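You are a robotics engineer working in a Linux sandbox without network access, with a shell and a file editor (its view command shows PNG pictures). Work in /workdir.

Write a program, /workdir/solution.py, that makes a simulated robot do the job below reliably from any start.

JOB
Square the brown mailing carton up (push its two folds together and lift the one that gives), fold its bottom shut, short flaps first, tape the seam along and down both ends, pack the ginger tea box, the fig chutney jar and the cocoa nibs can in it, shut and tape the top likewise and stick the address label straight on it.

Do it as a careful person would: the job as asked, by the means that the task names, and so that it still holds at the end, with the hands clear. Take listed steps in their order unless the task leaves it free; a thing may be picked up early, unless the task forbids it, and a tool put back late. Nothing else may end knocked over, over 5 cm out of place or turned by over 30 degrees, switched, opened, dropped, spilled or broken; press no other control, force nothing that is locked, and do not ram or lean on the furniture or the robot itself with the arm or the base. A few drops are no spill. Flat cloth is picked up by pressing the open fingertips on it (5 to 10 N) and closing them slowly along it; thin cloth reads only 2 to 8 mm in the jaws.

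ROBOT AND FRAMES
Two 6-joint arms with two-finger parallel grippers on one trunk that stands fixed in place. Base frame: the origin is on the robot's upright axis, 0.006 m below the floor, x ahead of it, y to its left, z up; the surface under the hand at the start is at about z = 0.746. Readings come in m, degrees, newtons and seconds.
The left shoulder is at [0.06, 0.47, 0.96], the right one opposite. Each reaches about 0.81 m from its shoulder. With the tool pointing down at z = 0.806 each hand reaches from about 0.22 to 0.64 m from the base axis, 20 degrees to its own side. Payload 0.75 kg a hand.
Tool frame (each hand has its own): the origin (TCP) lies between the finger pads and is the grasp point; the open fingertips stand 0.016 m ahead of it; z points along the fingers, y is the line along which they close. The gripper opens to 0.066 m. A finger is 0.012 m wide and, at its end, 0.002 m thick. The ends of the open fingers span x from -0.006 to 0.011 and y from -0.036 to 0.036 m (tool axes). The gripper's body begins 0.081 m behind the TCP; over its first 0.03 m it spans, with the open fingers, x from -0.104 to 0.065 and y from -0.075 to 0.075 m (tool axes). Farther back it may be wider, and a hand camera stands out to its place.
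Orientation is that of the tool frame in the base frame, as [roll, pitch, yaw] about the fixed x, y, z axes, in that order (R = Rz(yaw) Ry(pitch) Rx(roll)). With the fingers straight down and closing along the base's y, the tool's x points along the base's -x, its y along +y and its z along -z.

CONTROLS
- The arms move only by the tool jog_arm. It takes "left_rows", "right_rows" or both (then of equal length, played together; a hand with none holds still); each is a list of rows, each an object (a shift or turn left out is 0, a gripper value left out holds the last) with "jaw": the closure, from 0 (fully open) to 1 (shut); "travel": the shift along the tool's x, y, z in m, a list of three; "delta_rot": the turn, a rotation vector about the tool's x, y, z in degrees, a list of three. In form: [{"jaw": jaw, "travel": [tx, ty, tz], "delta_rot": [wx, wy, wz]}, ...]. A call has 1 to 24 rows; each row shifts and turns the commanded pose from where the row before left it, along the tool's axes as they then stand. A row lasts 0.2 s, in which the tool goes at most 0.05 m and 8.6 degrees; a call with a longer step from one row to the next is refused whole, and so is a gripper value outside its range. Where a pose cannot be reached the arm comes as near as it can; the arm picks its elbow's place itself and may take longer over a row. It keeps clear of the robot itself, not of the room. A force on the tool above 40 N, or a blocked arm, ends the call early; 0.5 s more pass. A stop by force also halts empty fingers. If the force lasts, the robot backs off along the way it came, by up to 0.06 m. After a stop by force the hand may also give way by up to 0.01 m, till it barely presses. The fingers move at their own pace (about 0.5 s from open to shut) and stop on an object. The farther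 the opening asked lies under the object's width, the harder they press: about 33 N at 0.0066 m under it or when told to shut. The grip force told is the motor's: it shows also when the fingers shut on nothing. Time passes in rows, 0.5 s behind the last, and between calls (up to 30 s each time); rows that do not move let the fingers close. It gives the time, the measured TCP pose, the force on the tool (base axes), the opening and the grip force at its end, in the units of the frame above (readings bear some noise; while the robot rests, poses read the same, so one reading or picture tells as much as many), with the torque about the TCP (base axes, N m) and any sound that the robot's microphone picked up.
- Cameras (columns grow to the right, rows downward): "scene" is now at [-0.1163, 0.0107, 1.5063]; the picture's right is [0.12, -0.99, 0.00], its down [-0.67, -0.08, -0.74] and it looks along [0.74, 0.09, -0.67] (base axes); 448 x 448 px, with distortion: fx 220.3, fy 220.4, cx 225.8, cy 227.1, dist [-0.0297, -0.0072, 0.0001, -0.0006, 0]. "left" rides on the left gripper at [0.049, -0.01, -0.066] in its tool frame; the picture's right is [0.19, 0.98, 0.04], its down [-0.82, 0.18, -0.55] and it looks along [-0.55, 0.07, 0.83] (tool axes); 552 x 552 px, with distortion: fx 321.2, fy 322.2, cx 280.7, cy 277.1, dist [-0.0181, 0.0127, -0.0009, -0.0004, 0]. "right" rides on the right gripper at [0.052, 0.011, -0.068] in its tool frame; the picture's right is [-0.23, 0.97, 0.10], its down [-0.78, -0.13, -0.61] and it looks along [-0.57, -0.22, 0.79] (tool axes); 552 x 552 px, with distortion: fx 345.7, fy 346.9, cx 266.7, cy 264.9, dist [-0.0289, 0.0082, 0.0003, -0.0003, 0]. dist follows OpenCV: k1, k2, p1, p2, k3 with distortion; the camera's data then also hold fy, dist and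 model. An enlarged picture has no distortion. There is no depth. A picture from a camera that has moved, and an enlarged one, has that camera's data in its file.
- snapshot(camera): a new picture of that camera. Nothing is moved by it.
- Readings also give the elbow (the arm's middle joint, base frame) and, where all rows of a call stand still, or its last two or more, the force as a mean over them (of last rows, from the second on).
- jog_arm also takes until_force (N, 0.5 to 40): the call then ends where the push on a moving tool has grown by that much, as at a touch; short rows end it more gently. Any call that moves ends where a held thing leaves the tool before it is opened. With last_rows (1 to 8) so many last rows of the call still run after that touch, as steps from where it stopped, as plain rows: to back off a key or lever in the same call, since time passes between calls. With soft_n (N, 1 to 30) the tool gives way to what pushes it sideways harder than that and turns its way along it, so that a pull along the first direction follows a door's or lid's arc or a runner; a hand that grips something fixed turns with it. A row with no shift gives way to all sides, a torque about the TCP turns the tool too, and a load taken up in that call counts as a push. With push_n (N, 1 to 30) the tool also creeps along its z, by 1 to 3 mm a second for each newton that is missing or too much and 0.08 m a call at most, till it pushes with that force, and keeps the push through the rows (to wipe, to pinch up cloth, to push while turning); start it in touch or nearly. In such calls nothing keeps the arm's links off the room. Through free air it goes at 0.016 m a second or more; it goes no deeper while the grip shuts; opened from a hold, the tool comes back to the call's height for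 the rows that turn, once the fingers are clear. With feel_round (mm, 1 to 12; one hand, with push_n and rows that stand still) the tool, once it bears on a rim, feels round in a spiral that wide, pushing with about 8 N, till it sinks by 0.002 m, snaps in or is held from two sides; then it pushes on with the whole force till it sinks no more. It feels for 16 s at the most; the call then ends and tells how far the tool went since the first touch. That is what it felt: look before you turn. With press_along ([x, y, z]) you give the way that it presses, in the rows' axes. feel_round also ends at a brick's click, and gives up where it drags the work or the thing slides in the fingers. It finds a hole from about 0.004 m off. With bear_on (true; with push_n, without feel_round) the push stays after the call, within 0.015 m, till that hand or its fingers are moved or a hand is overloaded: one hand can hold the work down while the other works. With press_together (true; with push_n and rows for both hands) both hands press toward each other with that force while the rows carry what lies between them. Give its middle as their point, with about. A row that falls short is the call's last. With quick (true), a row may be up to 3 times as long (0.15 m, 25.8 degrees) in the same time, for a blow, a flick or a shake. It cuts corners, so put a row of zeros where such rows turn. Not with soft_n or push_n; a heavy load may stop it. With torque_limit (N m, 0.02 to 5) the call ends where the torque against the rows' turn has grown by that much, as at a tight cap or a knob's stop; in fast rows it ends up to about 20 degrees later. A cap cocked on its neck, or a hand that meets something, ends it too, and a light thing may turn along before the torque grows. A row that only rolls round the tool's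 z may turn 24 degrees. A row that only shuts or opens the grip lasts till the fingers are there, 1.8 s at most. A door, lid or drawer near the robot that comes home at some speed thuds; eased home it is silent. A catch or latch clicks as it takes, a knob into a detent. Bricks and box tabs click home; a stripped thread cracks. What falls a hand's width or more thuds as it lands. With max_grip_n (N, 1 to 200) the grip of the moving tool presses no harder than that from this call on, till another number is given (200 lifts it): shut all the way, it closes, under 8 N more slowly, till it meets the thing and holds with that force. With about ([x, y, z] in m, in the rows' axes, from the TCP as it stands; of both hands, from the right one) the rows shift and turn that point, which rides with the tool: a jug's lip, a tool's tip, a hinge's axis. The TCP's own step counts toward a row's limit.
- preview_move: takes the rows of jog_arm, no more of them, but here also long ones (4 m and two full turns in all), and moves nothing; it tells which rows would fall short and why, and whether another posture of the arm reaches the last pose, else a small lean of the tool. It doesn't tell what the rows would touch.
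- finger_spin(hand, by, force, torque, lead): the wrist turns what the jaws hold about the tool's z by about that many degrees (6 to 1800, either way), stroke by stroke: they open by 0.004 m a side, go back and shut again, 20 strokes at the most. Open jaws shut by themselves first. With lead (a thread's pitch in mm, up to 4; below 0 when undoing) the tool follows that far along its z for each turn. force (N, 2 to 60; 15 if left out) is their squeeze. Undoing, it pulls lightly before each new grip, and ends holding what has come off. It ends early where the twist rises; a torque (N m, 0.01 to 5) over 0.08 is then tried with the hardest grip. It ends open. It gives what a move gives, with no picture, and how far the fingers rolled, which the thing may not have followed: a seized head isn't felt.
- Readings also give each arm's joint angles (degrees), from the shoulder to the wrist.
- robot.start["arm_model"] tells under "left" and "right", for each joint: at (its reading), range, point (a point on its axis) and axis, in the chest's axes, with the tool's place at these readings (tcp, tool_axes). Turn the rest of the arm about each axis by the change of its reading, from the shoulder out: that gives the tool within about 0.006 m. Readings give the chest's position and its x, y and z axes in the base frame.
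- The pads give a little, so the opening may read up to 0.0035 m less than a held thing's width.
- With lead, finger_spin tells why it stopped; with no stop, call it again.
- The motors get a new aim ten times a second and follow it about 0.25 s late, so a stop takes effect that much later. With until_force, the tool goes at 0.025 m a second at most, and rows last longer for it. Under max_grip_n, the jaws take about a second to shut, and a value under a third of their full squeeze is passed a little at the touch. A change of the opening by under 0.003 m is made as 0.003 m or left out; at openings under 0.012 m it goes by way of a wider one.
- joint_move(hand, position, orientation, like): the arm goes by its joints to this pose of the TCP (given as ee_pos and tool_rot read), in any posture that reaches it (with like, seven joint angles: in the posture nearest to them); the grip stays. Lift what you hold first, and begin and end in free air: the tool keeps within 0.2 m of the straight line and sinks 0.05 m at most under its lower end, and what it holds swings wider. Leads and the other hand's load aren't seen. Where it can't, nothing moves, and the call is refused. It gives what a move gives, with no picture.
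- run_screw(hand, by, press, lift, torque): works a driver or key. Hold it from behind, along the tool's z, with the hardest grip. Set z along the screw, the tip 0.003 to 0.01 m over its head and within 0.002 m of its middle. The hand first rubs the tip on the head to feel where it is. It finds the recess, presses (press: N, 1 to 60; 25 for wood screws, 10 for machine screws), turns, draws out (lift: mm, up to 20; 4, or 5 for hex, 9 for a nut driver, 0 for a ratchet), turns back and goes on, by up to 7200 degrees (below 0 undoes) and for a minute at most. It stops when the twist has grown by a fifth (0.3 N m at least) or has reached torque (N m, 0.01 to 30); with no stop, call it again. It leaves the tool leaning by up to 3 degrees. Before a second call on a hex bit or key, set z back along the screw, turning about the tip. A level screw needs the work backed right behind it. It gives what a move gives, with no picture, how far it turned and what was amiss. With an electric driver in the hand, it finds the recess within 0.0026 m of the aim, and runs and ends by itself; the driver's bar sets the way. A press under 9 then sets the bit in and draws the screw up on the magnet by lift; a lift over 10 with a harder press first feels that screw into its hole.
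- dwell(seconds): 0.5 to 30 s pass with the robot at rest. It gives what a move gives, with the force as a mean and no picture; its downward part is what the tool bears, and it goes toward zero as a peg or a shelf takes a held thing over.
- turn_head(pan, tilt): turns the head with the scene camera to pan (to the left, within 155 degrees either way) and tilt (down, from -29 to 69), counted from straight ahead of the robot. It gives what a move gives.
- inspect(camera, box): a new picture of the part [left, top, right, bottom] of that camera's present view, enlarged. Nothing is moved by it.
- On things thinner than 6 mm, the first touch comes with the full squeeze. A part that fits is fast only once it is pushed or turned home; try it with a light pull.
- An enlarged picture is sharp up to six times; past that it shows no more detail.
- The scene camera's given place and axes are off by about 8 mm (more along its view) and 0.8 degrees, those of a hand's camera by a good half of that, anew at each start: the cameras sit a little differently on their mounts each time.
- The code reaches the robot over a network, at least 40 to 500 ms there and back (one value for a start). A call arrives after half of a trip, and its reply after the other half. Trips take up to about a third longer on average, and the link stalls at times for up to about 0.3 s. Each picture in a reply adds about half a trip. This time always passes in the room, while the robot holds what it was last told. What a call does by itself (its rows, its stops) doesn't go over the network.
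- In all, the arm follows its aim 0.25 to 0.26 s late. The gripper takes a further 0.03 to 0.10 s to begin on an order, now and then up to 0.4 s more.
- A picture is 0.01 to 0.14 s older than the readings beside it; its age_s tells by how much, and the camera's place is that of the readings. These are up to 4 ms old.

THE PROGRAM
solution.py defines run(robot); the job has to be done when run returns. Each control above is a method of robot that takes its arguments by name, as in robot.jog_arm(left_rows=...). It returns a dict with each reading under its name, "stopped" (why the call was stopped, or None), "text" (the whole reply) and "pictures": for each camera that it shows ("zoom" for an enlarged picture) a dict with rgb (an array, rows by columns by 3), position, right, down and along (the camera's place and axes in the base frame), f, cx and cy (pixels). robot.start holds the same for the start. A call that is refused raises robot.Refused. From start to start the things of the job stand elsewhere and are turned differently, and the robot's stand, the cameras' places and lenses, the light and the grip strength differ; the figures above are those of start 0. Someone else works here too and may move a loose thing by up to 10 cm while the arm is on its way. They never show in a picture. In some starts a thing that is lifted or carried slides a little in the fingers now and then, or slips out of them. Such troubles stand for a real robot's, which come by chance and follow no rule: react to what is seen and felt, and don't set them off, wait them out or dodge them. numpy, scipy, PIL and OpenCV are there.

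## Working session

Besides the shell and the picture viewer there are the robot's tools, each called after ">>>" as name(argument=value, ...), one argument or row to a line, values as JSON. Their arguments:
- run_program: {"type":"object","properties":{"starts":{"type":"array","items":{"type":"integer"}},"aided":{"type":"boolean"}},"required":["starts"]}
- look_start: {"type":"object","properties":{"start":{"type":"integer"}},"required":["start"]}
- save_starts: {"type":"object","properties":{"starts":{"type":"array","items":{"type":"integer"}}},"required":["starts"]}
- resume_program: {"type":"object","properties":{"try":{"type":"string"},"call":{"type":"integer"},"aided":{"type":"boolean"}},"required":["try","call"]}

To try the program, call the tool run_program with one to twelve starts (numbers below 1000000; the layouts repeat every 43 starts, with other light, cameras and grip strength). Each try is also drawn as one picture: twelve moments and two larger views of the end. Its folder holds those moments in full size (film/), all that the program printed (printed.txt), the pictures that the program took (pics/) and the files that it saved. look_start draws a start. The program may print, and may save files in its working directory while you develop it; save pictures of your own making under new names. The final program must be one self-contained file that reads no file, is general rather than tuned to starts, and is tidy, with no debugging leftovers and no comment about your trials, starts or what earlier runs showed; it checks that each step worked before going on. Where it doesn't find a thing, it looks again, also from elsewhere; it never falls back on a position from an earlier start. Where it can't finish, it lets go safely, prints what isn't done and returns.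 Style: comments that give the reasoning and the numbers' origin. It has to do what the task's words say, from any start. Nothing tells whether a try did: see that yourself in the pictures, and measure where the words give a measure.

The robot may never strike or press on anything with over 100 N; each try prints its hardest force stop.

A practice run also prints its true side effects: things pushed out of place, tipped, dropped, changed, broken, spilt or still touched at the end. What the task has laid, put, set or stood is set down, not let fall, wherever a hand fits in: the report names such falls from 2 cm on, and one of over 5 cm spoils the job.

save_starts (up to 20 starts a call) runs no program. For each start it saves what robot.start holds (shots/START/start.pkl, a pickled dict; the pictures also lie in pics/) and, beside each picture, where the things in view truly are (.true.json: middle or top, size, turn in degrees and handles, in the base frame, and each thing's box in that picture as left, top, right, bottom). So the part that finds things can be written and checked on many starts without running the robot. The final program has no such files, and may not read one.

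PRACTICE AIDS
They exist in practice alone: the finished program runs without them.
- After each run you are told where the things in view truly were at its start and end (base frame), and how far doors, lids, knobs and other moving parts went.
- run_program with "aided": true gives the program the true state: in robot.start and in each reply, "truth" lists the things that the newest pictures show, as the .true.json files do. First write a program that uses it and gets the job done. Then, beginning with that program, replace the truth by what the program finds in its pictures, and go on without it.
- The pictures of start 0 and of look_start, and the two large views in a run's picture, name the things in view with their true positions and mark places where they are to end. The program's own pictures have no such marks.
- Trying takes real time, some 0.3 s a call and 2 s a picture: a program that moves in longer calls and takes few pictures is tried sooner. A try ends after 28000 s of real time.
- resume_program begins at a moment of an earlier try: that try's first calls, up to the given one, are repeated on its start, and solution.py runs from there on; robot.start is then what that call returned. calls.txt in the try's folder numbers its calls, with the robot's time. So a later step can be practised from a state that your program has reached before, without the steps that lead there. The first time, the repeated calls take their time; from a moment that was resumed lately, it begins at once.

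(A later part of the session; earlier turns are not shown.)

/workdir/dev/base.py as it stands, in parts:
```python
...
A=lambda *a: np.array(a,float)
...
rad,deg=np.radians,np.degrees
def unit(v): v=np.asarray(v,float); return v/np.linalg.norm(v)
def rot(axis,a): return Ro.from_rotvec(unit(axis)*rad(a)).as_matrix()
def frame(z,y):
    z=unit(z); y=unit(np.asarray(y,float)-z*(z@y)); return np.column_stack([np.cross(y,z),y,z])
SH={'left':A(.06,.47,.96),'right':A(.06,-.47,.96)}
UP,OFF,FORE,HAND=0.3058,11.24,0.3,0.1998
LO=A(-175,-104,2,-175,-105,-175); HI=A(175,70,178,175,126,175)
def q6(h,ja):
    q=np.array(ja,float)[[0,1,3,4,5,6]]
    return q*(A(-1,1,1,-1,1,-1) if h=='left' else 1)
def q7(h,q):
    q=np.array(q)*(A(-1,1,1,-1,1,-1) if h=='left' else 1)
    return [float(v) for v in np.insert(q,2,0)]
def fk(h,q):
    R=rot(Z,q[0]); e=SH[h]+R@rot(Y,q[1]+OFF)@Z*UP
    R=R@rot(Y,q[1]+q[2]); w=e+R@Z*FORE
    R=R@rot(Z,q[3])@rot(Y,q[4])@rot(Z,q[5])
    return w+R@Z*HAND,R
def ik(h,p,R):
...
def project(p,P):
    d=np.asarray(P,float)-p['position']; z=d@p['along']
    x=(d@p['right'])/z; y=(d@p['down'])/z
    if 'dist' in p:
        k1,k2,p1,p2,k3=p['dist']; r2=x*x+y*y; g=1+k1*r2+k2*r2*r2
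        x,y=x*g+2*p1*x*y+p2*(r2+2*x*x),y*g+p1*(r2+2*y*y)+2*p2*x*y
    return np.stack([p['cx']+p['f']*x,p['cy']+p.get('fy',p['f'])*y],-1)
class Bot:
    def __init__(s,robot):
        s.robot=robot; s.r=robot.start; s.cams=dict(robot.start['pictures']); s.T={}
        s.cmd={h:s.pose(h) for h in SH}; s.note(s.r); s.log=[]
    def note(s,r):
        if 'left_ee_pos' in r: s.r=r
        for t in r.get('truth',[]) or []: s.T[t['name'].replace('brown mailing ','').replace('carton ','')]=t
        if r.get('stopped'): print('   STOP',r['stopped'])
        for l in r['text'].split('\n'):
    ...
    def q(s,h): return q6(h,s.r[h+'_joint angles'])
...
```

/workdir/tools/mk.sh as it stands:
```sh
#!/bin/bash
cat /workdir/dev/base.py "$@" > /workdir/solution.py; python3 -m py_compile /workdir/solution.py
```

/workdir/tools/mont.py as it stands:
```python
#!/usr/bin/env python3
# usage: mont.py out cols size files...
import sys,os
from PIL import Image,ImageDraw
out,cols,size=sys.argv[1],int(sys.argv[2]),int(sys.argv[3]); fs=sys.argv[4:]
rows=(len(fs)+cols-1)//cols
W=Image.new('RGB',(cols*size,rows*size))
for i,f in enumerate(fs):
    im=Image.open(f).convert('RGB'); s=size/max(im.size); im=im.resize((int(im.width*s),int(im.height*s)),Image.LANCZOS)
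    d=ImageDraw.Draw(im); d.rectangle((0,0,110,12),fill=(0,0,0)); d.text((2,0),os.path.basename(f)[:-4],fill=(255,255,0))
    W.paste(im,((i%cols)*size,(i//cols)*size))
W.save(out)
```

```bash
cd /workdir; cat runs/007*/printed.txt | head; cat > /tmp/b.py <<'EOF'
exec(open('/workdir/dev/base.py').read())
np.set_printoptions(precision=1)
D=pickle.load(open(f'runs/007_start3/joints.pkl','rb'))
for d in [d for d in D if d[0]=='left'][::3]:
    print(np.round(d[2]),np.round(d[2]-d[1]),d[3]-d[2],(fk('left',d[3])[0]-fk('left',d[2])[0])*1000,d[4],d[5])
EOF
python3 /tmp/b.py
```

```text
[  5.  -2.  57. -39.  99.  41.] [  5. -12. -28. -39.  19.  41.] [-0.4  1.5  0.9  0.8 -0.2 -0.4] [  9.3   0.5 -15.9] [0.5, -1.4, -5.9] [0.0, -0.18, 0.2]
[  5.   2.  47. -34.  90.  33.] [ 2. -3. -1. -4. -0.  4.] [-0.3  1.9  0.4  0.6  0.3 -0.2] [ 11.9   0.4 -18.1] [0.5, -1.1, -6.7] [0.07, 0.06, 0.06]
[  5.  18.  69. -31.  78. 107.] [ -9.   2.  -3.  34. -28.  23.] [ 0.   0.3  0.7  0.1  0.1 -0.1] [-1.9  0.2 -7.7] [-10.2, -0.1, -3.7] [-0.1, 0.24, -0.09]
[ 12.  18.  85. -77.  80. 122.] [ 19.  14. -11. -18.  22.  38.] [-0.3  0.4  0.4  0.7 -0.2 -0.4] [-0.4 -1.8 -7.7] [-12.0, -3.6, -2.9] [0.17, 0.02, 0.2]
[ 10.  -8.  81. -66.  83. 110.] [ 12.  -9.  18. -22.  -8.  -8.] [-0.1  1.7 -0.3  0.7  0.3  0.3] [  8.7   2.  -11.3] [10.6, 2.2, 7.9] [0.13, 0.08, -0.19]
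[  25.   13.   90. -108.  101.  117.] [ 2. -0.  1. -4.  2. -3.] [-0.1  0.8 -0.   0.5 -0.5  0.1] [ 5.   0.3 -7.6] [6.3, 1.2, 2.5] [0.13, 0.12, 0.24]
[  19.   11.   88. -108.  106.  109.] [-2. -1. -1. -4.  4. -6.] [ 0.3  2.1  0.6  0.5 -0.   0. ] [ 10.8   5.6 -17.9] [1.5, -0.3, -6.4] [0.12, 0.11, 0.22]
[ 25.   7.  92. -63. 104. 137.] [ 4. -6.  4. 39. -4. 34.] [-0.   1.7  0.   0.4  0.1 -0.2] [  3.2   2.  -11. ] [8.8, 3.6, 0.7] [-0.09, -0.02, 0.03]
[ 17.  28.  92. -44. 103.  94.] [ 0.  1.  4. -4. -3. -6.] [ 0.   0.7 -0.5  0.5  0.1  0.5] [ 0.4  1.6 -3.8] [2.5, 0.6, 2.6] [-0.05, 0.16, -0.16]
[ 30.  12. 101. -56.  86. 105.] [ 15.   5.  17. -25. -11. -12.] [ 0.1  0.  -0.   0.6  0.   0.5] [-1.2  1.  -1.7] [2.1, 0.7, 4.0] [-0.03, 0.07, -0.21]
[ 29.  -3. 118. -53.  38.  92.] [-0. -3. -4.  3.  3.  6.] [ 0.   1.4  1.1  0.1 -0.3 -0.4] [ -4.   -1.2 -17.8] [0.8, -0.2, -6.6] [0.09, -0.12, 0.22]
[ 28.   0. 123. -57.  33.  87.] [ 1. -2.  1. -6. -3. -5.] [-0.3  1.9 -0.2  0.4  0.   0.2] [  0.6  -2.2 -13.8] [7.7, 4.7, -2.1] [-0.11, 0.05, -0.17]
[ 29.  -1. 124. -50.  32.  85.] [ 2.  0.  2. -1.  3.  5.] [-0.   1.6 -0.1 -0.2 -0.1  0.2] [  0.8   0.2 -10.3] [8.7, 4.2, -1.9] [0.12, -0.1, 0.21]
[ 27. -11.  99. -50.  67.  21.] [  4. -20. -15.  24.  20. -11.] [-0.4  1.7  0.8  0.1 -0.6  0.1] [  5.4   0.5 -16.6] [1.2, -0.8, -6.5] [0.02, -0.16, 0.19]
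[ 21.   4.  55. -22.  43.  56.] [ 13.   3. -23.  11. -20.  32.] [-0.3 -0.1  1.4 -0.2  0.2  0.1] [  2.8  -2.3 -10.8] [-8.1, -4.2, -6.4] [-0.08, 0.27, -0.1]
[  6. -14.  30. -56.  43.  13.] [ 0. -3.  3. -1. -1. -5.] [-0.1 -0.1  1.7 -0.6 -0.3  1.1] [ 9.3  0.5 -4.7] [3.0, 4.6, 10.5] [0.18, 0.14, -0.1]
[  2.   4.  30. -25.  31.  41.] [ 1.  2. -1. -5.  3. -2.] [-0.2 -0.   0.9  0.9 -0.2 -0.3] [ 5.1  0.3 -4.8] [-9.8, -2.0, -17.5] [-0.07, -0.24, 0.02]
[  3. -13.  41. -11.  26.  66.] [-3. -4. -3. -4.  3. -5.] [ 0.8  1.3  0.7 -1.2 -0.   1.2] [ 19.2   3.6 -10. ] [0.9, -0.2, -9.1] [0.01, -0.24, 0.1]
[  8. -15.  34. -12.  22.  39.] [  7.   3. -12.  -3.  -8. -26.] [-0.5 -0.7  1.9  0.3 -0.3  0.5] [ 4.  -0.8 -4.2] [-4.0, -3.5, -16.0] [0.04, 0.28, 0.12]
[ 26.   2.  28. -50.  40.  67.] [ 3. -0. -1.  1.  2.  6.] [-0.3  1.6 -1.2  0.6  0.4 -0.7] [10.8  3.4 -5.8] [5.2, 3.6, 11.1] [0.05, 0.23, -0.07]
```

```bash
cd /workdir; cat > /tmp/a.py <<'EOF'
exec(open('/workdir/dev/base.py').read())
def chain(q):
    R1=rot(Z,q[0]); e=R1@rot(Y,q[1]+OFF)@Z*UP; R3=R1@rot(Y,q[1]+q[2]); w=e+R3@Z*FORE
    R4=R3@rot(Z,q[3]); R=R4@rot(Y,q[4])@rot(Z,q[5])
    return [Z,R1@Y,R1@Y,R3@Z,R4@Y,R@Z],[0*Z,0*Z,e,w,w,w],e,w,R
for run in ['007_start16','007_start3']:
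  D=pickle.load(open(f'runs/{run}/joints.pkl','rb'))
  for h in SH:
    E=[d for d in D if d[0]==h]; out=[]
    f=A(.22,.95,.45,.2,.25,.2); st=np.zeros(6)
    for d in E:
        ax,pt,e,w,R=chain(d[3])
        st=np.clip(st-(d[2]-d[1]),-f,f)
        g=A(*[a@np.cross(e*1.6*(j<=1)+(w-e)*1.2*(j<=2)+R@Z*.05,-Z) for j,a in enumerate(ax)])*A(0,1.8,2,5,6,0)
        p,R=fk(h,d[3]-st-g); c,C=fk(h,d[2])
        out.append([*(p-c)*1000,*Ro.from_matrix(R@C.T).as_rotvec(degrees=True)])
    out=np.array(out).reshape(6,10,6); print(run,h); print(np.round(np.hstack([out.mean(1),out.std(1)]),1))
EOF
python3 /tmp/a.py
```

```text
007_start16 left
[[ 1.1  0.6  0.8  0.1 -0.2 -0.   0.7  0.8  1.3  0.2  0.2  0.2]
 [ 0.6  0.3  0.3  0.2 -0.3  0.   0.6  0.4  1.3  0.1  0.1  0.1]
 [ 1.3  1.2  0.6  0.2 -0.2 -0.1  0.8  0.3  1.1  0.1  0.2  0.1]
 [ 1.   0.1  0.4  0.2 -0.1 -0.1  0.6  1.   1.5  0.2  0.2  0.2]
 [ 0.6  0.3  0.5  0.1 -0.1  0.1  2.7  0.8  1.4  0.2  0.3  0.2]
 [-0.4  0.3  0.3  0.1 -0.3  0.   3.7  1.   1.4  0.2  0.3  0.2]]
007_start16 right
[[ 1.  -0.  -0.  -0.1 -0.1  0.1  0.8  1.1  1.5  0.2  0.3  0.1]
 [ 1.2  0.7  0.5  0.1 -0.2  0.1  0.6  0.4  0.8  0.1  0.1  0.1]
 [ 1.8 -0.1 -1.7  0.3 -0.   0.1  1.   0.9  2.1  0.2  0.3  0.2]
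 [ 1.1 -0.1 -0.5  0.2  0.  -0.1  1.1  0.5  1.5  0.2  0.3  0.2]
 [ 0.8 -0.5 -0.3  0.2  0.1 -0.2  0.3  1.1  0.8  0.1  0.1  0.1]
 [ 1.3 -0.5  0.3  0.2 -0.1  0.1  0.8  0.7  0.7  0.1  0.2  0.1]]
007_start3 left
[[ 1.   0.2  0.6  0.2 -0.2 -0.   0.7  1.1  1.9  0.1  0.4  0.2]
 [ 1.1  0.7  0.1  0.2 -0.3 -0.   0.7  0.8  1.2  0.2  0.3  0.2]
 [ 1.2  1.6  0.5  0.3 -0.2 -0.   0.8  0.9  0.8  0.2  0.2  0.1]
 [ 1.4  0.9  0.5  0.2 -0.1  0.   1.   0.9  1.3  0.1  0.3  0.1]
 [-0.4  0.9  0.1  0.1 -0.2  0.1  3.3  0.6  1.2  0.2  0.2  0.2]
 [ 1.   1.7 -0.5  0.   0.   0.1  4.5  1.1  1.8  0.2  0.3  0.2]]
007_start3 right
[[ 1.1  0.4  0.5 -0.1 -0.2  0.1  0.8  1.1  2.3  0.2  0.3  0.1]
 [ 1.2  1.  -0.9  0.1 -0.1  0.1  1.2  0.9  1.7  0.2  0.3  0.1]
 [ 2.4  0.  -2.   0.3  0.1  0.1  1.6  0.8  3.2  0.2  0.5  0.2]
 [ 1.4 -0.2 -1.   0.2  0.1  0.   1.1  0.9  1.3  0.2  0.2  0.2]
 [ 0.5 -0.6  0.1  0.1 -0.  -0.2  1.2  0.6  0.9  0.1  0.2  0.2]
 [ 1.6 -0.9  0.1  0.1 -0.   0.1  1.   0.8  1.   0.1  0.1  0.1]]
```

```bash
cd /workdir; python3 - <<'EOF'
s=open('dev/base.py').read()
i=s.index('class Bot')
s=s[:i]+'''def chain(q):
    R1=rot(Z,q[0]); e=R1@rot(Y,q[1]+OFF)@Z*UP; R3=R1@rot(Y,q[1]+q[2]); w=e+R3@Z*FORE
    R4=R3@rot(Z,q[3]); R=R4@rot(Y,q[4])@rot(Z,q[5])
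    return [Z,R1@Y,R1@Y,R3@Z,R4@Y,R@Z],[0*Z,0*Z,e,w,w,w],e,w,R
FRIC=A(.22,.95,.42,.2,.25,.2)
def sag(q):
    ax,pt,e,w,R=chain(q)
    return A(*[a@np.cross(e*1.6*(j<=1)+(w-e)*1.2*(j<=2)+R@Z*.05,-Z) for j,a in enumerate(ax)])*A(0,1.8,1.7,5,6,0)
TIP=A(0.0025,0,0.016)
def at(p,R,off=TIP): return (np.array(p,float)-R@off,R)
def near(h,p,R,q):
    S=ik(h,p,R)
    if not S: raise RuntimeError('no ik %s %s %s'%(h,p,R[:,2]))
    return min(S,key=lambda s:np.abs(s-q).max())
class Bot:
    def __init__(s,robot):
        s.robot=robot; s.r=robot.start; s.cams=dict(robot.start['pictures']); s.T={}
        if 'left_ee_pos' not in s.r: s.r=robot.dwell(seconds=.5)
        s.cmd={};s.des={};s.qd={};s.fr={}
        for h in SH: s.sync(h)
        s.note(s.r)
    def sync(s,h):
        s.cmd[h]=s.des[h]=s.pose(h); s.qd[h]=s.q(h); s.fr[h]=np.zeros(6)
    def note(s,r):
        if 'left_ee_pos' in r: s.r=r
        for t in r.get('truth',[]) or []: s.T[t['name'].replace('brown mailing ','').replace('carton ','')]=dict(t,t=s.r['t'])
        for l in r['text'].split('\\n'):
            if 'reach' in l or not l.startswith(('left','right','chest','head','t:','taken')) and 'times; it has' not in l: print('   TXT',l[:200])
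        return r
    def pose(s,h): return np.array(s.r[h+'_ee_pos']),Ro.from_euler('xyz',s.r[h+'_tool_rot'],degrees=True).as_matrix()
    def q(s,h): return q6(h,s.r[h+'_joint angles'])
    def jm(s,h,p,R,q=None):
        q=near(h,p,R,s.qd[h] if q is None else q); c,C=fk(h,q-sag(q))
        c=np.round(c,4); e=np.round(Ro.from_matrix(C).as_euler('xyz',degrees=True),2)
        s.note(s.robot.joint_move(hand=h,position=c.tolist(),orientation=e.tolist(),like=q7(h,q)))
        s.cmd[h]=(c,C); s.des[h]=(np.array(p,float),R); s.qd[h]=q; s.fr[h]=np.zeros(6)
    def play(s,paths,jaw={},**kw):
        n=max(len(v) for v in paths.values()); C={h:[] for h in paths}; last=dict(s.cmd)
        for i in range(n):
            nxt={}
            for h,path in paths.items():
                s.des[h]=path[min(i,len(path)-1)]
                q=near(h,*s.des[h],s.qd[h]); s.fr[h]=np.clip(s.fr[h]+5*(q-s.qd[h]),-FRIC,FRIC); s.qd[h]=q
                nxt[h]=fk(h,q-sag(q)+s.fr[h])
            m=max(s.nsteps(last[h],nxt[h],.049,8.4) for h in paths)
            for h in paths: C[h]+=s.line(last[h],nxt[h],m); last[h]=nxt[h]
        for i in range(0,len(C[h]),24):
            args={}
            for h,path in C.items():
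                rows=[]
                for p,R in path[i:i+24]:
                    p0,R0=s.cmd[h]
                    row={'travel':(R0.T@(p-p0)).tolist(),'delta_rot':Ro.from_matrix(R0.T@R).as_rotvec(degrees=True).tolist()}
                    if h in jaw: row['jaw']=jaw[h]
                    rows.append(row); s.cmd[h]=(p,R)
                args[h+'_rows']=rows
            r=s.note(s.robot.jog_arm(**args,**kw))
            if r['stopped']:
                for h in paths: s.sync(h)
                break
        return r
    def line(s,a,b,n):
        w=Ro.from_matrix(a[1].T@b[1]).as_rotvec()
        return [(a[0]+(b[0]-a[0])*k/n,a[1]@Ro.from_rotvec(w*k/n).as_matrix()) for k in range(1,n+1)]
    def nsteps(s,a,b,v,w=8):
        return max(1,int(np.ceil(max(np.linalg.norm(b[0]-a[0])/v,deg(Ro.from_matrix(a[1].T@b[1]).magnitude())/w))))
    def go(s,h,*way,v=0.03,w=7,jaw=None,**kw):
        path=[]; a=s.des[h]
        for b in way:
            if not isinstance(b,tuple): b=(np.array(b,float),a[1])
            path+=s.line(a,b,s.nsteps(a,b,v,w)); a=b
        return s.play({h:path},{} if jaw is None else {h:jaw},**kw)
    def by(s,h,d,**kw): return s.go(h,s.des[h][0]+d,**kw)
    def both(s,*way,v=0.03,w=7,**kw):
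        P={h:[] for h in SH}; a=dict(s.des)
        for pair in way:
            b={h:(x if isinstance(x,tuple) else (a[h][0]+x,a[h][1])) for h,x in zip(SH,pair)}
            n=max(s.nsteps(a[h],b[h],v,w) for h in SH)
            for h in SH: P[h]+=s.line(a[h],b[h],n)
            a=b
        return s.play(P,**kw)
    def grip(s,h,j,**kw): return s.play({h:[s.des[h]]},{h:j},**kw)
    def st(s,h,tag=''):
        p,R=s.pose(h); c,C=s.des[h]
        print(tag,h[0],'t',s.r['t'],'p',p,'err',np.round((p-c)*1000,1),'rot',np.round(Ro.from_matrix(R@C.T).as_rotvec(degrees=True),1),'F',s.r[h+'_force'],'w',s.r[h+'_grip_width'])
    def snap(s,c):
        p=s.note(s.robot.snapshot(camera=c))['pictures'][c]; s.cams[c]=p; return p
    def zoom(s,P,r,c='scene'):
        p=s.cams.get(c) or s.snap(c); u,v=project(p,P); h=p['f']*r/((np.array(P)-p['position'])@p['along'])
        return s.note(s.robot.inspect(camera=c,box=[int(u-h),int(v-h),int(u-h)+int(2*h),int(v-h)+int(2*h)]))['pictures']['zoom']
    def head(s,pan,tilt):
        s.note(s.robot.turn_head(pan=pan,tilt=tilt)); return s.snap('scene')
    def carton(s,tag=''):
        c=s.T.get('carton',{})
        print(tag,'carton',c.get('centre'),c.get('yaw'),c.get('tilt'),'in',s.T['inside']['top'],' '.join(''.join(w[0] for w in k.split())+'=%d'%t['now'] for k,t in sorted(s.T.items()) if 'now' in t and t['t']==s.r['t']))
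DOWN=frame(-Z,Y)
def hd(a): return A(np.cos(rad(a)),np.sin(rad(a)),0)
def lean(d,a): return unit(d)*np.sin(rad(a))-Z*np.cos(rad(a))
'''
open('dev/base.py','w').write(s)
EOF
cat > dev/e4.py <<'EOF'
def run(robot):
    b=Bot(robot); c=b.T['carton']; zt=c['foot_top_z'][0]
    u=hd(c['yaw']); v=np.cross(Z,u); C=A(*c['centre'][:2],zt)
    b.head(-15,52)
    def look(tag): b.zoom(C+u*.05+Z*.08,.27); b.carton(tag); b.st('left'); b.st('right')
    RL=frame(lean(u,45),v); RR=frame(lean(-u,45),-v); print(RL[:,0],RR[:,0])
    L=C-u*.11; F=C+u*.26
    b.jm('left',*at(L-u*.015+Z*.1,RL)); b.jm('right',*at(F+u*.015+Z*.1,RR))
    b.both((at(L-u*.015+Z*.000,RL),at(F+u*.015+Z*.000,RR)),v=.01); look('down')
    b.both((at(L-u*.002,RL),at(F-u*.003+Z*.002,RR)),v=.003); look('touch')
    H=C+u*.11
    def arc(a,r=.143): return at(H+(u*np.cos(rad(a))+Z*np.sin(rad(a)))*r,frame(lean(-u,45+min(a,90)/6),-v))
    for a0,a1 in [(2,15),(15,45),(45,90)]:
        b.go('right',*[arc(a) for a in np.arange(a0,a1+.1,2.5)]); look('arc%d'%a1)
    b.by('right',u*.08+Z*.03,v=.005); look('rel')
    b.note(robot.dwell(seconds=10)); look('wait')
EOF
tools/mk.sh dev/e4.py; cat > tools/last.sh <<'EOF'
#!/bin/bash
# montage of the last run's pictures: last.sh cols size [pattern]
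cd /workdir; R=$(ls -d runs/* | tail -1); tools/mont.py /tmp/m.png ${1:-4} ${2:-448} $(ls $R/pics/*.png | grep -v '/000_' | grep -E "${3:-zoom|left|right}"); echo $R; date
EOF
chmod +x tools/last.sh
```

```text
(no output)
```

>>> run_program(
  starts=[16],
  aided=true,
)

```text
start 16: the program ran to its end; ended at 41 s after 18 calls; force stops 0; side effects: parcel left is still touched; picture: runs/008_start16/film.png
truly, at the start (base frame, m): brown mailing carton middle [0.44, -0.133, 0.739], turned -101.0 degrees; ginger tea box middle [0.271, 0.129, 0.766], turned -34.0 degrees; brown mailing carton inside top [0.396, -0.124, 0.815], turned -101.0 degrees; fig chutney jar middle [0.41, 0.119, 0.77], turned -80.0 degrees; cocoa nibs can middle [0.339, 0.207, 0.77], turned -114.0 degrees; address label middle [0.537, 0.135, 0.812], turned -70.0 degrees; brown mailing carton front bottom flap middle [0.352, -0.116, 0.739], turned to 0.0 degrees (shut 90.0, open 0.0); brown mailing carton back bottom flap middle [0.324, -0.263, 0.748], turned to 0.0 degrees (shut 90.0, open 0.0); brown mailing carton back wall middle [0.412, -0.28, 0.748], turned to 178.0 degrees (shut 90.0, open 0.0); brown mailing carton left bottom flap middle [0.363, -0.082, 0.745], turned to 0.0 degrees (shut 90.0, open 0.0); brown mailing carton left wall middle [0.446, -0.098, 0.745], turned to 2.0 degrees (shut 90.0, open 0.0); brown mailing carton front top flap middle [0.527, -0.149, 0.739], turned to 0.0 degrees (shut 90.0, open 0.0); brown mailing carton back top flap middle [0.499, -0.296, 0.748], turned to 0.0 degrees (shut 90.0, open 0.0); brown mailing carton left top flap middle [0.53, -0.114, 0.745], turned to 0.0 degrees (shut 90.0, open 0.0); label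 feeder middle [0.561, 0.144, 0.774], turned -70.0 degrees; carton leaflet middle [0.695, -0.222, 0.87], turned -92.0 degrees
truly, at the end (base frame, m): brown mailing carton middle [0.444, -0.135, 0.739], turned -99.0 degrees; ginger tea box middle [0.271, 0.129, 0.766], turned -34.0 degrees; brown mailing carton inside top [0.4, -0.128, 0.815], turned -99.0 degrees; fig chutney jar middle [0.41, 0.119, 0.77], turned -80.0 degrees; cocoa nibs can middle [0.339, 0.207, 0.77], turned -114.0 degrees; address label middle [0.537, 0.135, 0.812], turned -70.0 degrees; brown mailing carton left wall middle [0.449, -0.101, 0.745], turned to 2.0 degrees (shut 90.0, open 0.0); brown mailing carton left top flap middle [0.533, -0.114, 0.745], turned to 0.0 degrees (shut 90.0, open 0.0); brown mailing carton left bottom flap middle [0.365, -0.087, 0.745], turned to 0.0 degrees (shut 90.0, open 0.0); brown mailing carton front top flap middle [0.532, -0.149, 0.739], turned to 0.0 degrees (shut 90.0, open 0.0); brown mailing carton front bottom flap middle [0.356, -0.122, 0.739], turned to 0.0 degrees (shut 90.0, open 0.0); brown mailing carton back wall middle [0.421, -0.283, 0.748], turned to 178.0 degrees (shut 90.0, open 0.0); brown mailing carton right bottom flap middle [0.332, -0.305, 0.741], turned to -0.0 degrees (shut 90.0, open 0.0); brown mailing carton back bottom flap middle [0.333, -0.27, 0.748], turned to 0.0 degrees (shut 90.0, open 0.0); label feeder middle [0.561, 0.144, 0.774], turned -70.0 degrees; brown mailing carton back top flap middle [0.509, -0.297, 0.748], turned to 0.0 degrees (shut 90.0, open 0.0)
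truly, parts that move: brown mailing carton front bottom flap turns from 90 (shut) to 0 (open) degrees: 0 at the start, 0 to 0 on the way, 0 at the end; brown mailing carton back bottom flap turns from 90 (shut) to 0 (open) degrees: 0 at the start, 0 to 0 on the way, 0 at the end; brown mailing carton back wall turns from 90 (shut) to 0 (open) degrees: 178 at the start, 178 to 178 on the way, 178 at the end; brown mailing carton left bottom flap turns from 90 (shut) to 0 (open) degrees: 0 at the start, 0 to 0 on the way, 0 at the end; brown mailing carton left wall turns from 90 (shut) to 0 (open) degrees: 2 at the start, 2 to 2 on the way, 2 at the end; brown mailing carton front top flap turns from 90 (shut) to 0 (open) degrees: 0 at the start, 0 to 0 on the way, 0 at the end; brown mailing carton back top flap turns from 90 (shut) to 0 (open) degrees: 0 at the start, 0 to 0 on the way, 0 at the end; brown mailing carton left top flap turns from 90 (shut) to 0 (open) degrees: 0 at the start, 0 to 0 on the way, 0 at the end
[ 0.1349  0.6941 -0.7071] [-0.1349 -0.6941 -0.7071]
down carton [0.44, -0.133, 0.739] -101.0 0 in [0.396, -0.124, 0.815] bbf=0 btf=0 bw=178 fbf=0 ftf=0 lbf=0 ltf=0 lw=2 rbf=0
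 l t 10.8 p [ 0.4667 -0.0032  0.7619] err [ 1.  -2.3 11.8] rot [-0.8 -0.3  0.2] F [-17.0, 16.8, 15.7] w 0.0659
 r t 10.8 p [ 0.3855 -0.4117  0.7557] err [-0.2  0.6  5.6] rot [ 0.7  0.4 -0.5] F [-13.1, -2.5, 24.5] w 0.0659
touch carton [0.444, -0.131, 0.739] -99.0 0 in [0.4, -0.124, 0.815] bbf=0 btf=0 bw=178 fbf=0 ftf=0 lbf=0 ltf=0 lw=2 rbf=0
 l t 13.3 p [ 0.473  -0.0097  0.762 ] err [ 9.8  4.  11.9] rot [-1.  -0.7  1. ] F [-12.1, 18.4, 13.5] w 0.0659
 r t 13.3 p [ 0.3894 -0.403   0.7563] err [ 0.3 -8.4  4.2] rot [-0.1  0.3 -1.2] F [-2.5, -16.5, 7.6] w 0.0659
arc15 carton [0.445, -0.134, 0.739] -99.0 0 in [0.401, -0.127, 0.815] bbf=0 btf=0 bw=178 fbf=0 ftf=0 lbf=0 ltf=0 lw=2 rbf=0
 l t 15.6 p [ 0.4733 -0.0127  0.7626] err [10.1  1.  12.5] rot [-1.1 -0.9  1. ] F [-8.9, 12.6, 10.7] w 0.0659
 r t 15.6 p [ 0.3912 -0.3869  0.785 ] err [ 0.5 -0.1 -0.5] rot [-0.2  0.   0.1] F [7.6, -1.8, -9.3] w 0.0659
arc45 carton [0.445, -0.134, 0.739] -99.0 0 in [0.401, -0.128, 0.815] bbf=0 btf=0 bw=178 fbf=0 ftf=0 lbf=0 ltf=0 lw=2 rbf=0
 l t 19.4 p [ 0.4732 -0.013   0.7626] err [10.   0.7 12.5] rot [-1.1 -0.9  1. ] F [-8.7, 10.9, 11.2] w 0.0659
 r t 19.4 p [ 0.3985 -0.3504  0.8493] err [ 0.9  0.8 -0.5] rot [-0.1  0.3 -0.1] F [-2.3, -0.2, -6.5] w 0.0659
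arc90 carton [0.445, -0.135, 0.739] -99.0 0 in [0.4, -0.128, 0.815] bbf=0 btf=0 bw=178 fbf=0 ftf=0 lbf=0 ltf=0 lw=2 rbf=0
 l t 24.4 p [ 0.473  -0.0132  0.7626] err [ 9.8  0.5 12.5] rot [-1.1 -0.9  1. ] F [-7.4, 11.5, 11.5] w 0.0659
 r t 24.4 p [ 0.4166 -0.2535  0.8897] err [-0.  -0.1 -0.5] rot [-0.1 -0.1  0. ] F [-8.6, -3.3, 3.3] w 0.0659
rel carton [0.444, -0.135, 0.739] -99.0 0 in [0.4, -0.128, 0.815] bbf=0 btf=0 bw=178 fbf=0 ftf=0 lbf=0 ltf=0 lw=2 rbf=0
 l t 29.1 p [ 0.4728 -0.0133  0.7626] err [ 9.6  0.4 12.5] rot [-1.1 -0.9  1. ] F [-8.3, 10.2, 11.1] w 0.0659
 r t 29.1 p [ 0.4027 -0.3318  0.9198] err [ 1.4  0.1 -0.4] rot [ 0.2 -0.   0.3] F [11.3, 0.8, -4.7] w 0.0659
wait carton [0.444, -0.135, 0.739] -99.0 0 in [0.4, -0.128, 0.815] bbf=0 btf=0 bw=178 fbf=0 ftf=0 lbf=0 ltf=0 lw=2 rbf=0
 l t 40.1 p [ 0.4724 -0.0137  0.7626] err [ 9.2 -0.  12.5] rot [-1.1 -0.9  0.9] F [-7.7, 10.0, 10.4] w 0.0659
 r t 40.1 p [ 0.4023 -0.3321  0.9204] err [ 1.  -0.2  0.2] rot [ 0.2 -0.1  0.3] F [10.2, 1.1, -4.8] w 0.0659
```

```bash
cd /workdir; tools/last.sh; head -12 $(ls -d runs/* | tail -1)/printed.txt
```

```text
runs/008_start16
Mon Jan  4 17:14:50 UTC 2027
[ 0.1349  0.6941 -0.7071] [-0.1349 -0.6941 -0.7071]
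down carton [0.44, -0.133, 0.739] -101.0 0 in [0.396, -0.124, 0.815] bbf=0 btf=0 bw=178 fbf=0 ftf=0 lbf=0 ltf=0 lw=2 rbf=0
 l t 10.8 p [ 0.4667 -0.0032  0.7619] err [ 1.  -2.3 11.8] rot [-0.8 -0.3  0.2] F [-17.0, 16.8, 15.7] w 0.0659
 r t 10.8 p [ 0.3855 -0.4117  0.7557] err [-0.2  0.6  5.6] rot [ 0.7  0.4 -0.5] F [-13.1, -2.5, 24.5] w 0.0659
touch carton [0.444, -0.131, 0.739] -99.0 0 in [0.4, -0.124, 0.815] bbf=0 btf=0 bw=178 fbf=0 ftf=0 lbf=0 ltf=0 lw=2 rbf=0
 l t 13.3 p [ 0.473  -0.0097  0.762 ] err [ 9.8  4.  11.9] rot [-1.  -0.7  1. ] F [-12.1, 18.4, 13.5] w 0.0659
 r t 13.3 p [ 0.3894 -0.403   0.7563] err [ 0.3 -8.4  4.2] rot [-0.1  0.3 -1.2] F [-2.5, -16.5, 7.6] w 0.0659
arc15 carton [0.445, -0.134, 0.739] -99.0 0 in [0.401, -0.127, 0.815] bbf=0 btf=0 bw=178 fbf=0 ftf=0 lbf=0 ltf=0 lw=2 rbf=0
 l t 15.6 p [ 0.4733 -0.0127  0.7626] err [10.1  1.  12.5] rot [-1.1 -0.9  1. ] F [-8.9, 12.6, 10.7] w 0.0659
 r t 15.6 p [ 0.3912 -0.3869  0.785 ] err [ 0.5 -0.1 -0.5] rot [-0.2  0.   0.1] F [7.6, -1.8, -9.3] w 0.0659
arc45 carton [0.445, -0.134, 0.739] -99.0 0 in [0.401, -0.128, 0.815] bbf=0 btf=0 bw=178 fbf=0 ftf=0 lbf=0 ltf=0 lw=2 rbf=0
 l t 19.4 p [ 0.4732 -0.013   0.7626] err [10.   0.7 12.5] rot [-1.1 -0.9  1. ] F [-8.7, 10.9, 11.2] w 0.0659
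```

View /tmp/m.png

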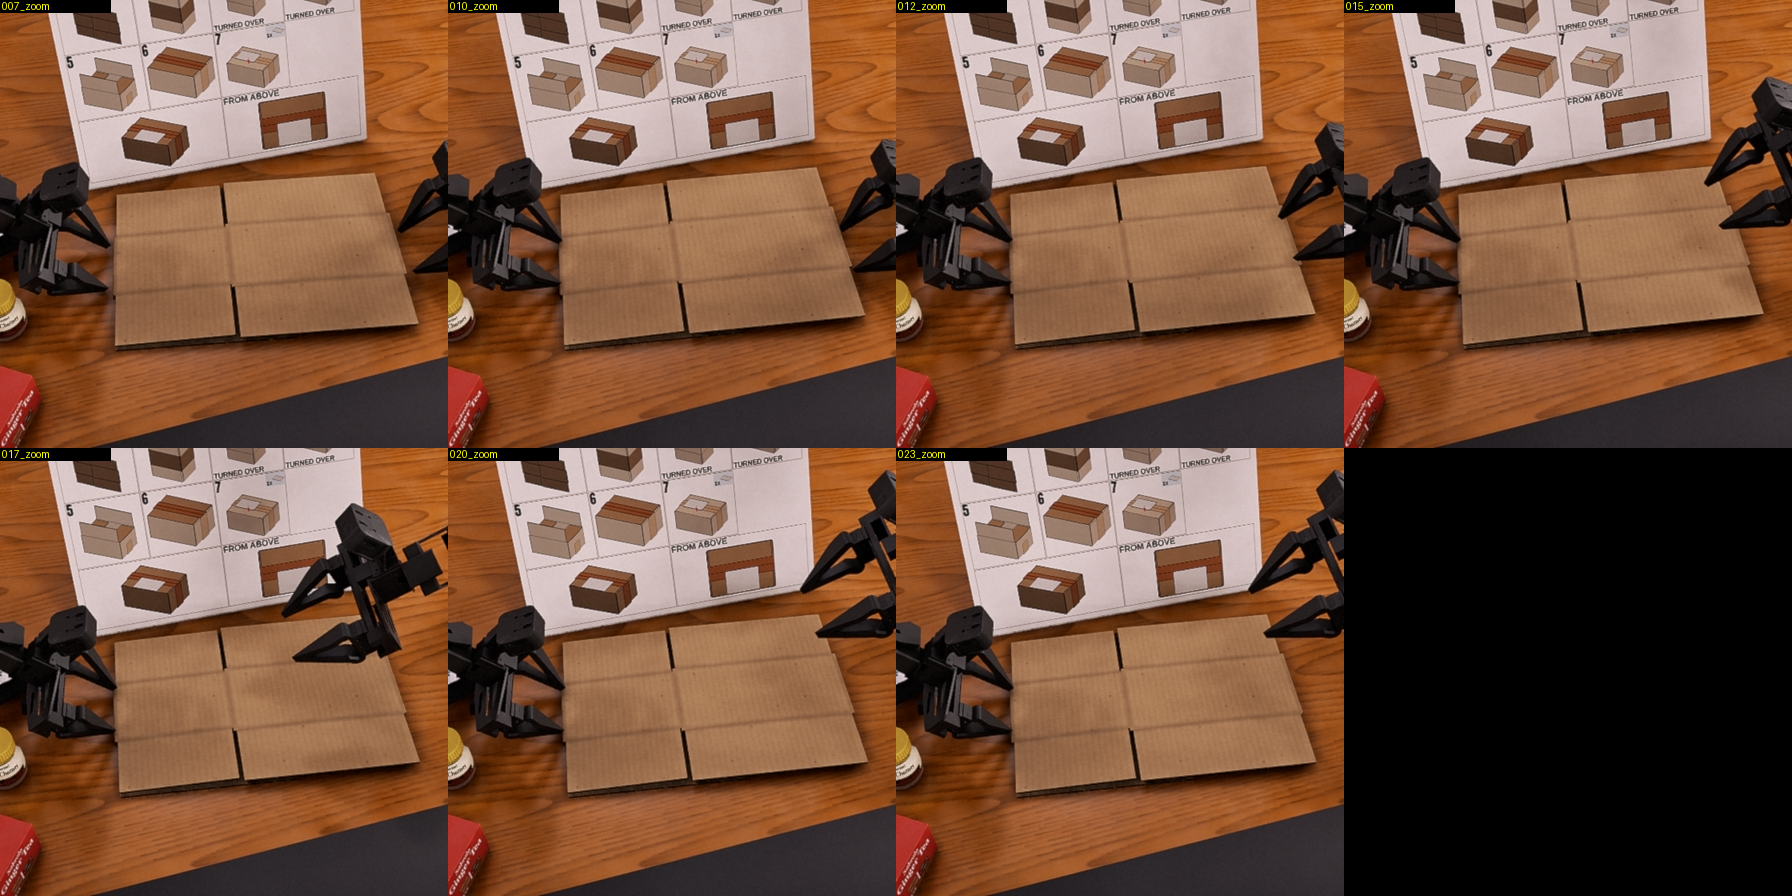

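```bash
cd /workdir; cat > dev/e5.py <<'EOF'
def run(robot):
    b=Bot(robot); c=b.T['carton']; zt=c['foot_top_z'][0]; rng=np.random.default_rng(1); D=[]
    park={'left':A(.3,.55,1.05),'right':A(.25,-.75,1.08)}
    for h in SH: b.jm(h,park[h],DOWN)
    b.head(-15,52)
    for P in [A(.42,.15,zt),A(.42,-.2,zt),A(.45,-.5,zt),A(.68,-.2,.85)]:
        D.append(('scene',b.zoom(P,.2),None,None))
    for h in SH:
        for i in range(20):
            while 1:
                P=A(rng.uniform(.3,.6),rng.uniform(-.25,.25)-(h=='right')*.3,zt)
                d=lean(hd(rng.uniform(-120,120)),rng.uniform(0,60))
                R=frame(d,hd(rng.uniform(0,360)))@rot(Y,33)
                p=P-d*rng.uniform(.2,.3)
                S=ik(h,p,R)
                if S and p[0]<.48 and p[0]>.22 and p[2]>zt+.16 and (p-R@Z*.2)[2]>zt+.2 and (p-R@Z*.2)[0]<.52 and np.all(S[0]>LO+12) and np.all(S[0]<HI-12) and S[0][2]>30 and abs(S[0][4])>15:
                    try: b.jm(h,p,R,q=S[rng.integers(len(S))]); break
                    except robot.Refused as e: print('ref')
            b.note(robot.dwell(seconds=.5))
            pic=b.snap(h); D.append((h,pic,b.q(h),b.pose(h)))
            if i%5==0:
                for d in (A(.02,.02,.02),-A(.02,.02,.02)):
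                    try: b.go(h,p+d,p,p,p)
                    except RuntimeError: b.sync(h); continue
                    pic=b.snap(h); D.append((h,pic,b.q(h),b.pose(h)))
        b.jm(h,park[h],DOWN,q=np.zeros(6))
    pickle.dump(D,open('cal.pkl','wb'))
EOF
tools/mk.sh dev/e5.py
```

```text
(no output)
```

>>> run_program(
  starts=[16,5],
  aided=true,
)

```text
start 16: the program ran to its end; ended at 269 s after 163 calls; force stops 0; side effects: none; picture: runs/009_start16/film.png
truly, at the start (base frame, m): brown mailing carton middle [0.44, -0.133, 0.739], turned -101.0 degrees; ginger tea box middle [0.271, 0.129, 0.766], turned -34.0 degrees; brown mailing carton inside top [0.396, -0.124, 0.815], turned -101.0 degrees; fig chutney jar middle [0.41, 0.119, 0.77], turned -80.0 degrees; cocoa nibs can middle [0.339, 0.207, 0.77], turned -114.0 degrees; address label middle [0.537, 0.135, 0.812], turned -70.0 degrees; brown mailing carton front bottom flap middle [0.352, -0.116, 0.739], turned to 0.0 degrees (shut 90.0, open 0.0); brown mailing carton back bottom flap middle [0.324, -0.263, 0.748], turned to 0.0 degrees (shut 90.0, open 0.0); brown mailing carton back wall middle [0.412, -0.28, 0.748], turned to 178.0 degrees (shut 90.0, open 0.0); brown mailing carton left bottom flap middle [0.363, -0.082, 0.745], turned to 0.0 degrees (shut 90.0, open 0.0); brown mailing carton left wall middle [0.446, -0.098, 0.745], turned to 2.0 degrees (shut 90.0, open 0.0); brown mailing carton front top flap middle [0.527, -0.149, 0.739], turned to 0.0 degrees (shut 90.0, open 0.0); brown mailing carton back top flap middle [0.499, -0.296, 0.748], turned to 0.0 degrees (shut 90.0, open 0.0); brown mailing carton left top flap middle [0.53, -0.114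, 0.745], turned to 0.0 degrees (shut 90.0, open 0.0); label feeder middle [0.561, 0.144, 0.774], turned -70.0 degrees; carton leaflet middle [0.695, -0.222, 0.87], turned -92.0 degrees
truly, at the end (base frame, m): brown mailing carton middle [0.44, -0.133, 0.739], turned -101.0 degrees; ginger tea box middle [0.271, 0.129, 0.766], turned -34.0 degrees; brown mailing carton inside top [0.396, -0.124, 0.815], turned -101.0 degrees; fig chutney jar middle [0.41, 0.119, 0.77], turned -80.0 degrees; cocoa nibs can middle [0.339, 0.207, 0.77], turned -114.0 degrees; address label middle [0.537, 0.135, 0.812], turned -70.0 degrees; red tape gun middle [0.431, -0.574, 0.766], turned -35.0 degrees
truly, parts that move: brown mailing carton front bottom flap turns from 90 (shut) to 0 (open) degrees: 0 at the start, 0 to 0 on the way, 0 at the end; brown mailing carton back bottom flap turns from 90 (shut) to 0 (open) degrees: 0 at the start, 0 to 0 on the way, 0 at the end; brown mailing carton back wall turns from 90 (shut) to 0 (open) degrees: 178 at the start, 178 to 178 on the way, 178 at the end; brown mailing carton left bottom flap turns from 90 (shut) to 0 (open) degrees: 0 at the start, 0 to 0 on the way, 0 at the end; brown mailing carton left wall turns from 90 (shut) to 0 (open) degrees: 2 at the start, 2 to 2 on the way, 2 at the end; brown mailing carton front top flap turns from 90 (shut) to 0 (open) degrees: 0 at the start, 0 to 0 on the way, 0 at the end; brown mailing carton back top flap turns from 90 (shut) to 0 (open) degrees: 0 at the start, 0 to 0 on the way, 0 at the end; brown mailing carton left top flap turns from 90 (shut) to 0 (open) degrees: 0 at the start, 0 to 0 on the way, 0 at the end
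ref

start 5: the program ran to its end; ended at 268 s after 163 calls; force stops 0; side effects: none; picture: runs/009_start5/film.png
truly, at the start (base frame, m): brown mailing carton middle [0.368, -0.337, 0.74], turned -85.0 degrees; ginger tea box middle [0.266, -0.007, 0.77], turned -122.0 degrees; brown mailing carton inside top [0.324, -0.341, 0.817], turned -85.0 degrees; fig chutney jar middle [0.413, -0.09, 0.772], turned -102.0 degrees; cocoa nibs can middle [0.365, 0.008, 0.776], turned -103.0 degrees; address label middle [0.52, -0.029, 0.814], turned -84.0 degrees; brown mailing carton back wall middle [0.382, -0.486, 0.75], turned to 178.0 degrees (shut 90.0, open 0.0); brown mailing carton left wall middle [0.365, -0.302, 0.747], turned to 2.0 degrees (shut 90.0, open 0.0); brown mailing carton back bottom flap middle [0.293, -0.494, 0.75], turned to 0.0 degrees (shut 90.0, open 0.0); brown mailing carton front bottom flap middle [0.28, -0.345, 0.74], turned to 0.0 degrees (shut 90.0, open 0.0); brown mailing carton left bottom flap middle [0.281, -0.309, 0.747], turned to 0.0 degrees (shut 90.0, open 0.0); brown mailing carton back top flap middle [0.47, -0.478, 0.75], turned to 0.0 degrees (shut 90.0, open 0.0); brown mailing carton front top flap middle [0.457, -0.329, 0.74], turned to 0.0 degrees (shut 90.0, open 0.0); brown mailing carton left top flap middle [0.45, -0.294, 0.747], turned to 0.0 degrees (shut 90.0, open 0.0); carton leaflet middle [0.675, -0.358, 0.871], turned -95.0 degrees
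truly, at the end (base frame, m): brown mailing carton middle [0.368, -0.337, 0.74], turned -85.0 degrees; ginger tea box middle [0.266, -0.007, 0.77], turned -122.0 degrees; brown mailing carton inside top [0.324, -0.341, 0.817], turned -85.0 degrees; fig chutney jar middle [0.413, -0.09, 0.772], turned -102.0 degrees; cocoa nibs can middle [0.365, 0.008, 0.776], turned -103.0 degrees; address label middle [0.52, -0.029, 0.814], turned -84.0 degrees; red tape gun middle [0.337, -0.754, 0.768], turned -66.0 degrees; brown mailing carton right bottom flap middle [0.301, -0.528, 0.743], turned to -0.0 degrees (shut 90.0, open 0.0); brown mailing carton back bottom flap middle [0.293, -0.494, 0.75], turned to 0.0 degrees (shut 90.0, open 0.0); brown mailing carton right wall middle [0.385, -0.521, 0.743], turned to 2.0 degrees (shut 90.0, open 0.0); brown mailing carton back wall middle [0.382, -0.486, 0.75], turned to 178.0 degrees (shut 90.0, open 0.0)
truly, parts that move: brown mailing carton back wall turns from 90 (shut) to 0 (open) degrees: 178 at the start, 178 to 178 on the way, 178 at the end; brown mailing carton left wall turns from 90 (shut) to 0 (open) degrees: 2 at the start, 2 to 2 on the way, 2 at the end; brown mailing carton back bottom flap turns from 90 (shut) to 0 (open) degrees: 0 at the start, 0 to 0 on the way, 0 at the end; brown mailing carton front bottom flap turns from 90 (shut) to 0 (open) degrees: 0 at the start, 0 to 0 on the way, 0 at the end; brown mailing carton left bottom flap turns from 90 (shut) to 0 (open) degrees: 0 at the start, 0 to 0 on the way, 0 at the end; brown mailing carton back top flap turns from 90 (shut) to 0 (open) degrees: 0 at the start, 0 to 0 on the way, 0 at the end; brown mailing carton front top flap turns from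 90 (shut) to 0 (open) degrees: 0 at the start, 0 to 0 on the way, 0 at the end; brown mailing carton left top flap turns from 90 (shut) to 0 (open) degrees: 0 at the start, 0 to 0 on the way, 0 at the end
ref
```

```bash
cd /workdir; ls -la runs/009*/; python3 -c "import cv2,scipy,numpy;print(cv2.__version__,scipy.__version__,numpy.__version__)"
```

```text
runs/009_start16/:
total 53580
drwxr-xr-x  4 agent agent     4096 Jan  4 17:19 .
drwxr-xr-x 12 agent agent     4096 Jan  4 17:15 ..
-rw-r--r--  1 agent agent 53640266 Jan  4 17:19 cal.pkl
-rw-r--r--  1 agent agent     3170 Jan  1  1970 calls.txt
drwxr-xr-x  2 agent agent     4096 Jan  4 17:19 film
-rw-r--r--  1 agent agent  1187273 Jan  1  1970 film.png
drwxr-xr-x  2 agent agent     4096 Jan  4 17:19 pics
-rw-r--r--  1 agent agent        4 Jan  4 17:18 printed.txt
-rw-r--r--  1 agent agent     8697 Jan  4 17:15 solution.py

runs/009_start5/:
total 53628
drwxr-xr-x  4 agent agent     4096 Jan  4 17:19 .
drwxr-xr-x 12 agent agent     4096 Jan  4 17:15 ..
-rw-r--r--  1 agent agent 53640266 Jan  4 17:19 cal.pkl
-rw-r--r--  1 agent agent     3169 Jan  1  1970 calls.txt
drwxr-xr-x  2 agent agent     4096 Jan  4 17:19 film
-rw-r--r--  1 agent agent  1236558 Jan  1  1970 film.png
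drwxr-xr-x  2 agent agent     4096 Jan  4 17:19 pics
-rw-r--r--  1 agent agent        4 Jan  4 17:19 printed.txt
-rw-r--r--  1 agent agent     8697 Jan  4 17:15 solution.py
4.12.0 1.16.1 2.3.5
```

```bash
cd /workdir; cat > dev/calib_off.py <<'EOF'
exec(open('/workdir/dev/base.py').read())
from scipy.optimize import least_squares
import sys
RES=.001; X0,Y0=.85,.4; NX,NY=720,1300
def grid(z):
    return np.stack([*np.meshgrid(X0-RES*np.arange(NX),Y0-RES*np.arange(NY),indexing='ij'),np.full((NX,NY),z)],-1)
def ortho(p,z):
    G=grid(z); uv=project(p,G).astype(np.float32)
    d=G-p['position']; dep=d@p['along']; L=np.linalg.norm(d,axis=-1)
    H,W=p['rgb'].shape[:2]
    ok=(dep>.55*L)&(uv[...,0]>1)&(uv[...,0]<W-2)&(uv[...,1]>1)&(uv[...,1]<H-2)&(L*L/p['f']/abs(d[...,2])<.003)
    im=cv2.remap(p['rgb'],uv[...,0],uv[...,1],cv2.INTER_LINEAR); im[~ok]=0
    return im,ok
def rays(p,uv):
    K=np.array([[p['f'],0,p['cx']],[0,p.get('fy',p['f']),p['cy']],[0,0,1]])
    n=cv2.undistortPoints(np.asarray(uv,float).reshape(-1,1,2),K,np.array(p.get('dist',np.zeros(5)))).reshape(-1,2)
    return n[:,:1]*p['right']+n[:,1:]*p['down']+p['along']
def tex(im,ok):
    g=np.log(im.astype(np.float32).mean(2)+10)
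    ok=cv2.erode((ok&(im.max(2)>60)).astype(np.uint8),np.ones((9,9))).astype(np.float32)
    bl=lambda a,s: cv2.GaussianBlur(a*ok,(0,0),s)/(cv2.GaussianBlur(ok,(0,0),s)+1e-4)
    d=bl(g,1.)-bl(g,4); d/=np.sqrt(bl(d*d,8))+.003
    return d*ok,ok
def moved(p,x):
    R=Ro.from_rotvec(x[3:]).as_matrix(); q=dict(p,position=p['position']+x[:3])
    for k in ('right','down','along'): q[k]=R@p[k]
    return q
if __name__=='__main__':
    D=pickle.load(open('runs/009_start16/cal.pkl','rb'))
    out=[]
    for i in [1,4,9,12,35,40]:
        im,ok=ortho(D[i][1],.737); t,_=tex(im,ok)
        out.append(np.hstack([im,np.repeat(np.clip(128+60*t,0,255).astype(np.uint8)[...,None],3,2)]))
    cv2.imwrite('/tmp/m.png',cv2.resize(np.vstack(out[:4]),None,fx=.55,fy=.55,interpolation=cv2.INTER_AREA)[...,::-1])
EOF
python3 dev/calib_off.py
```

```text
(no output)
```

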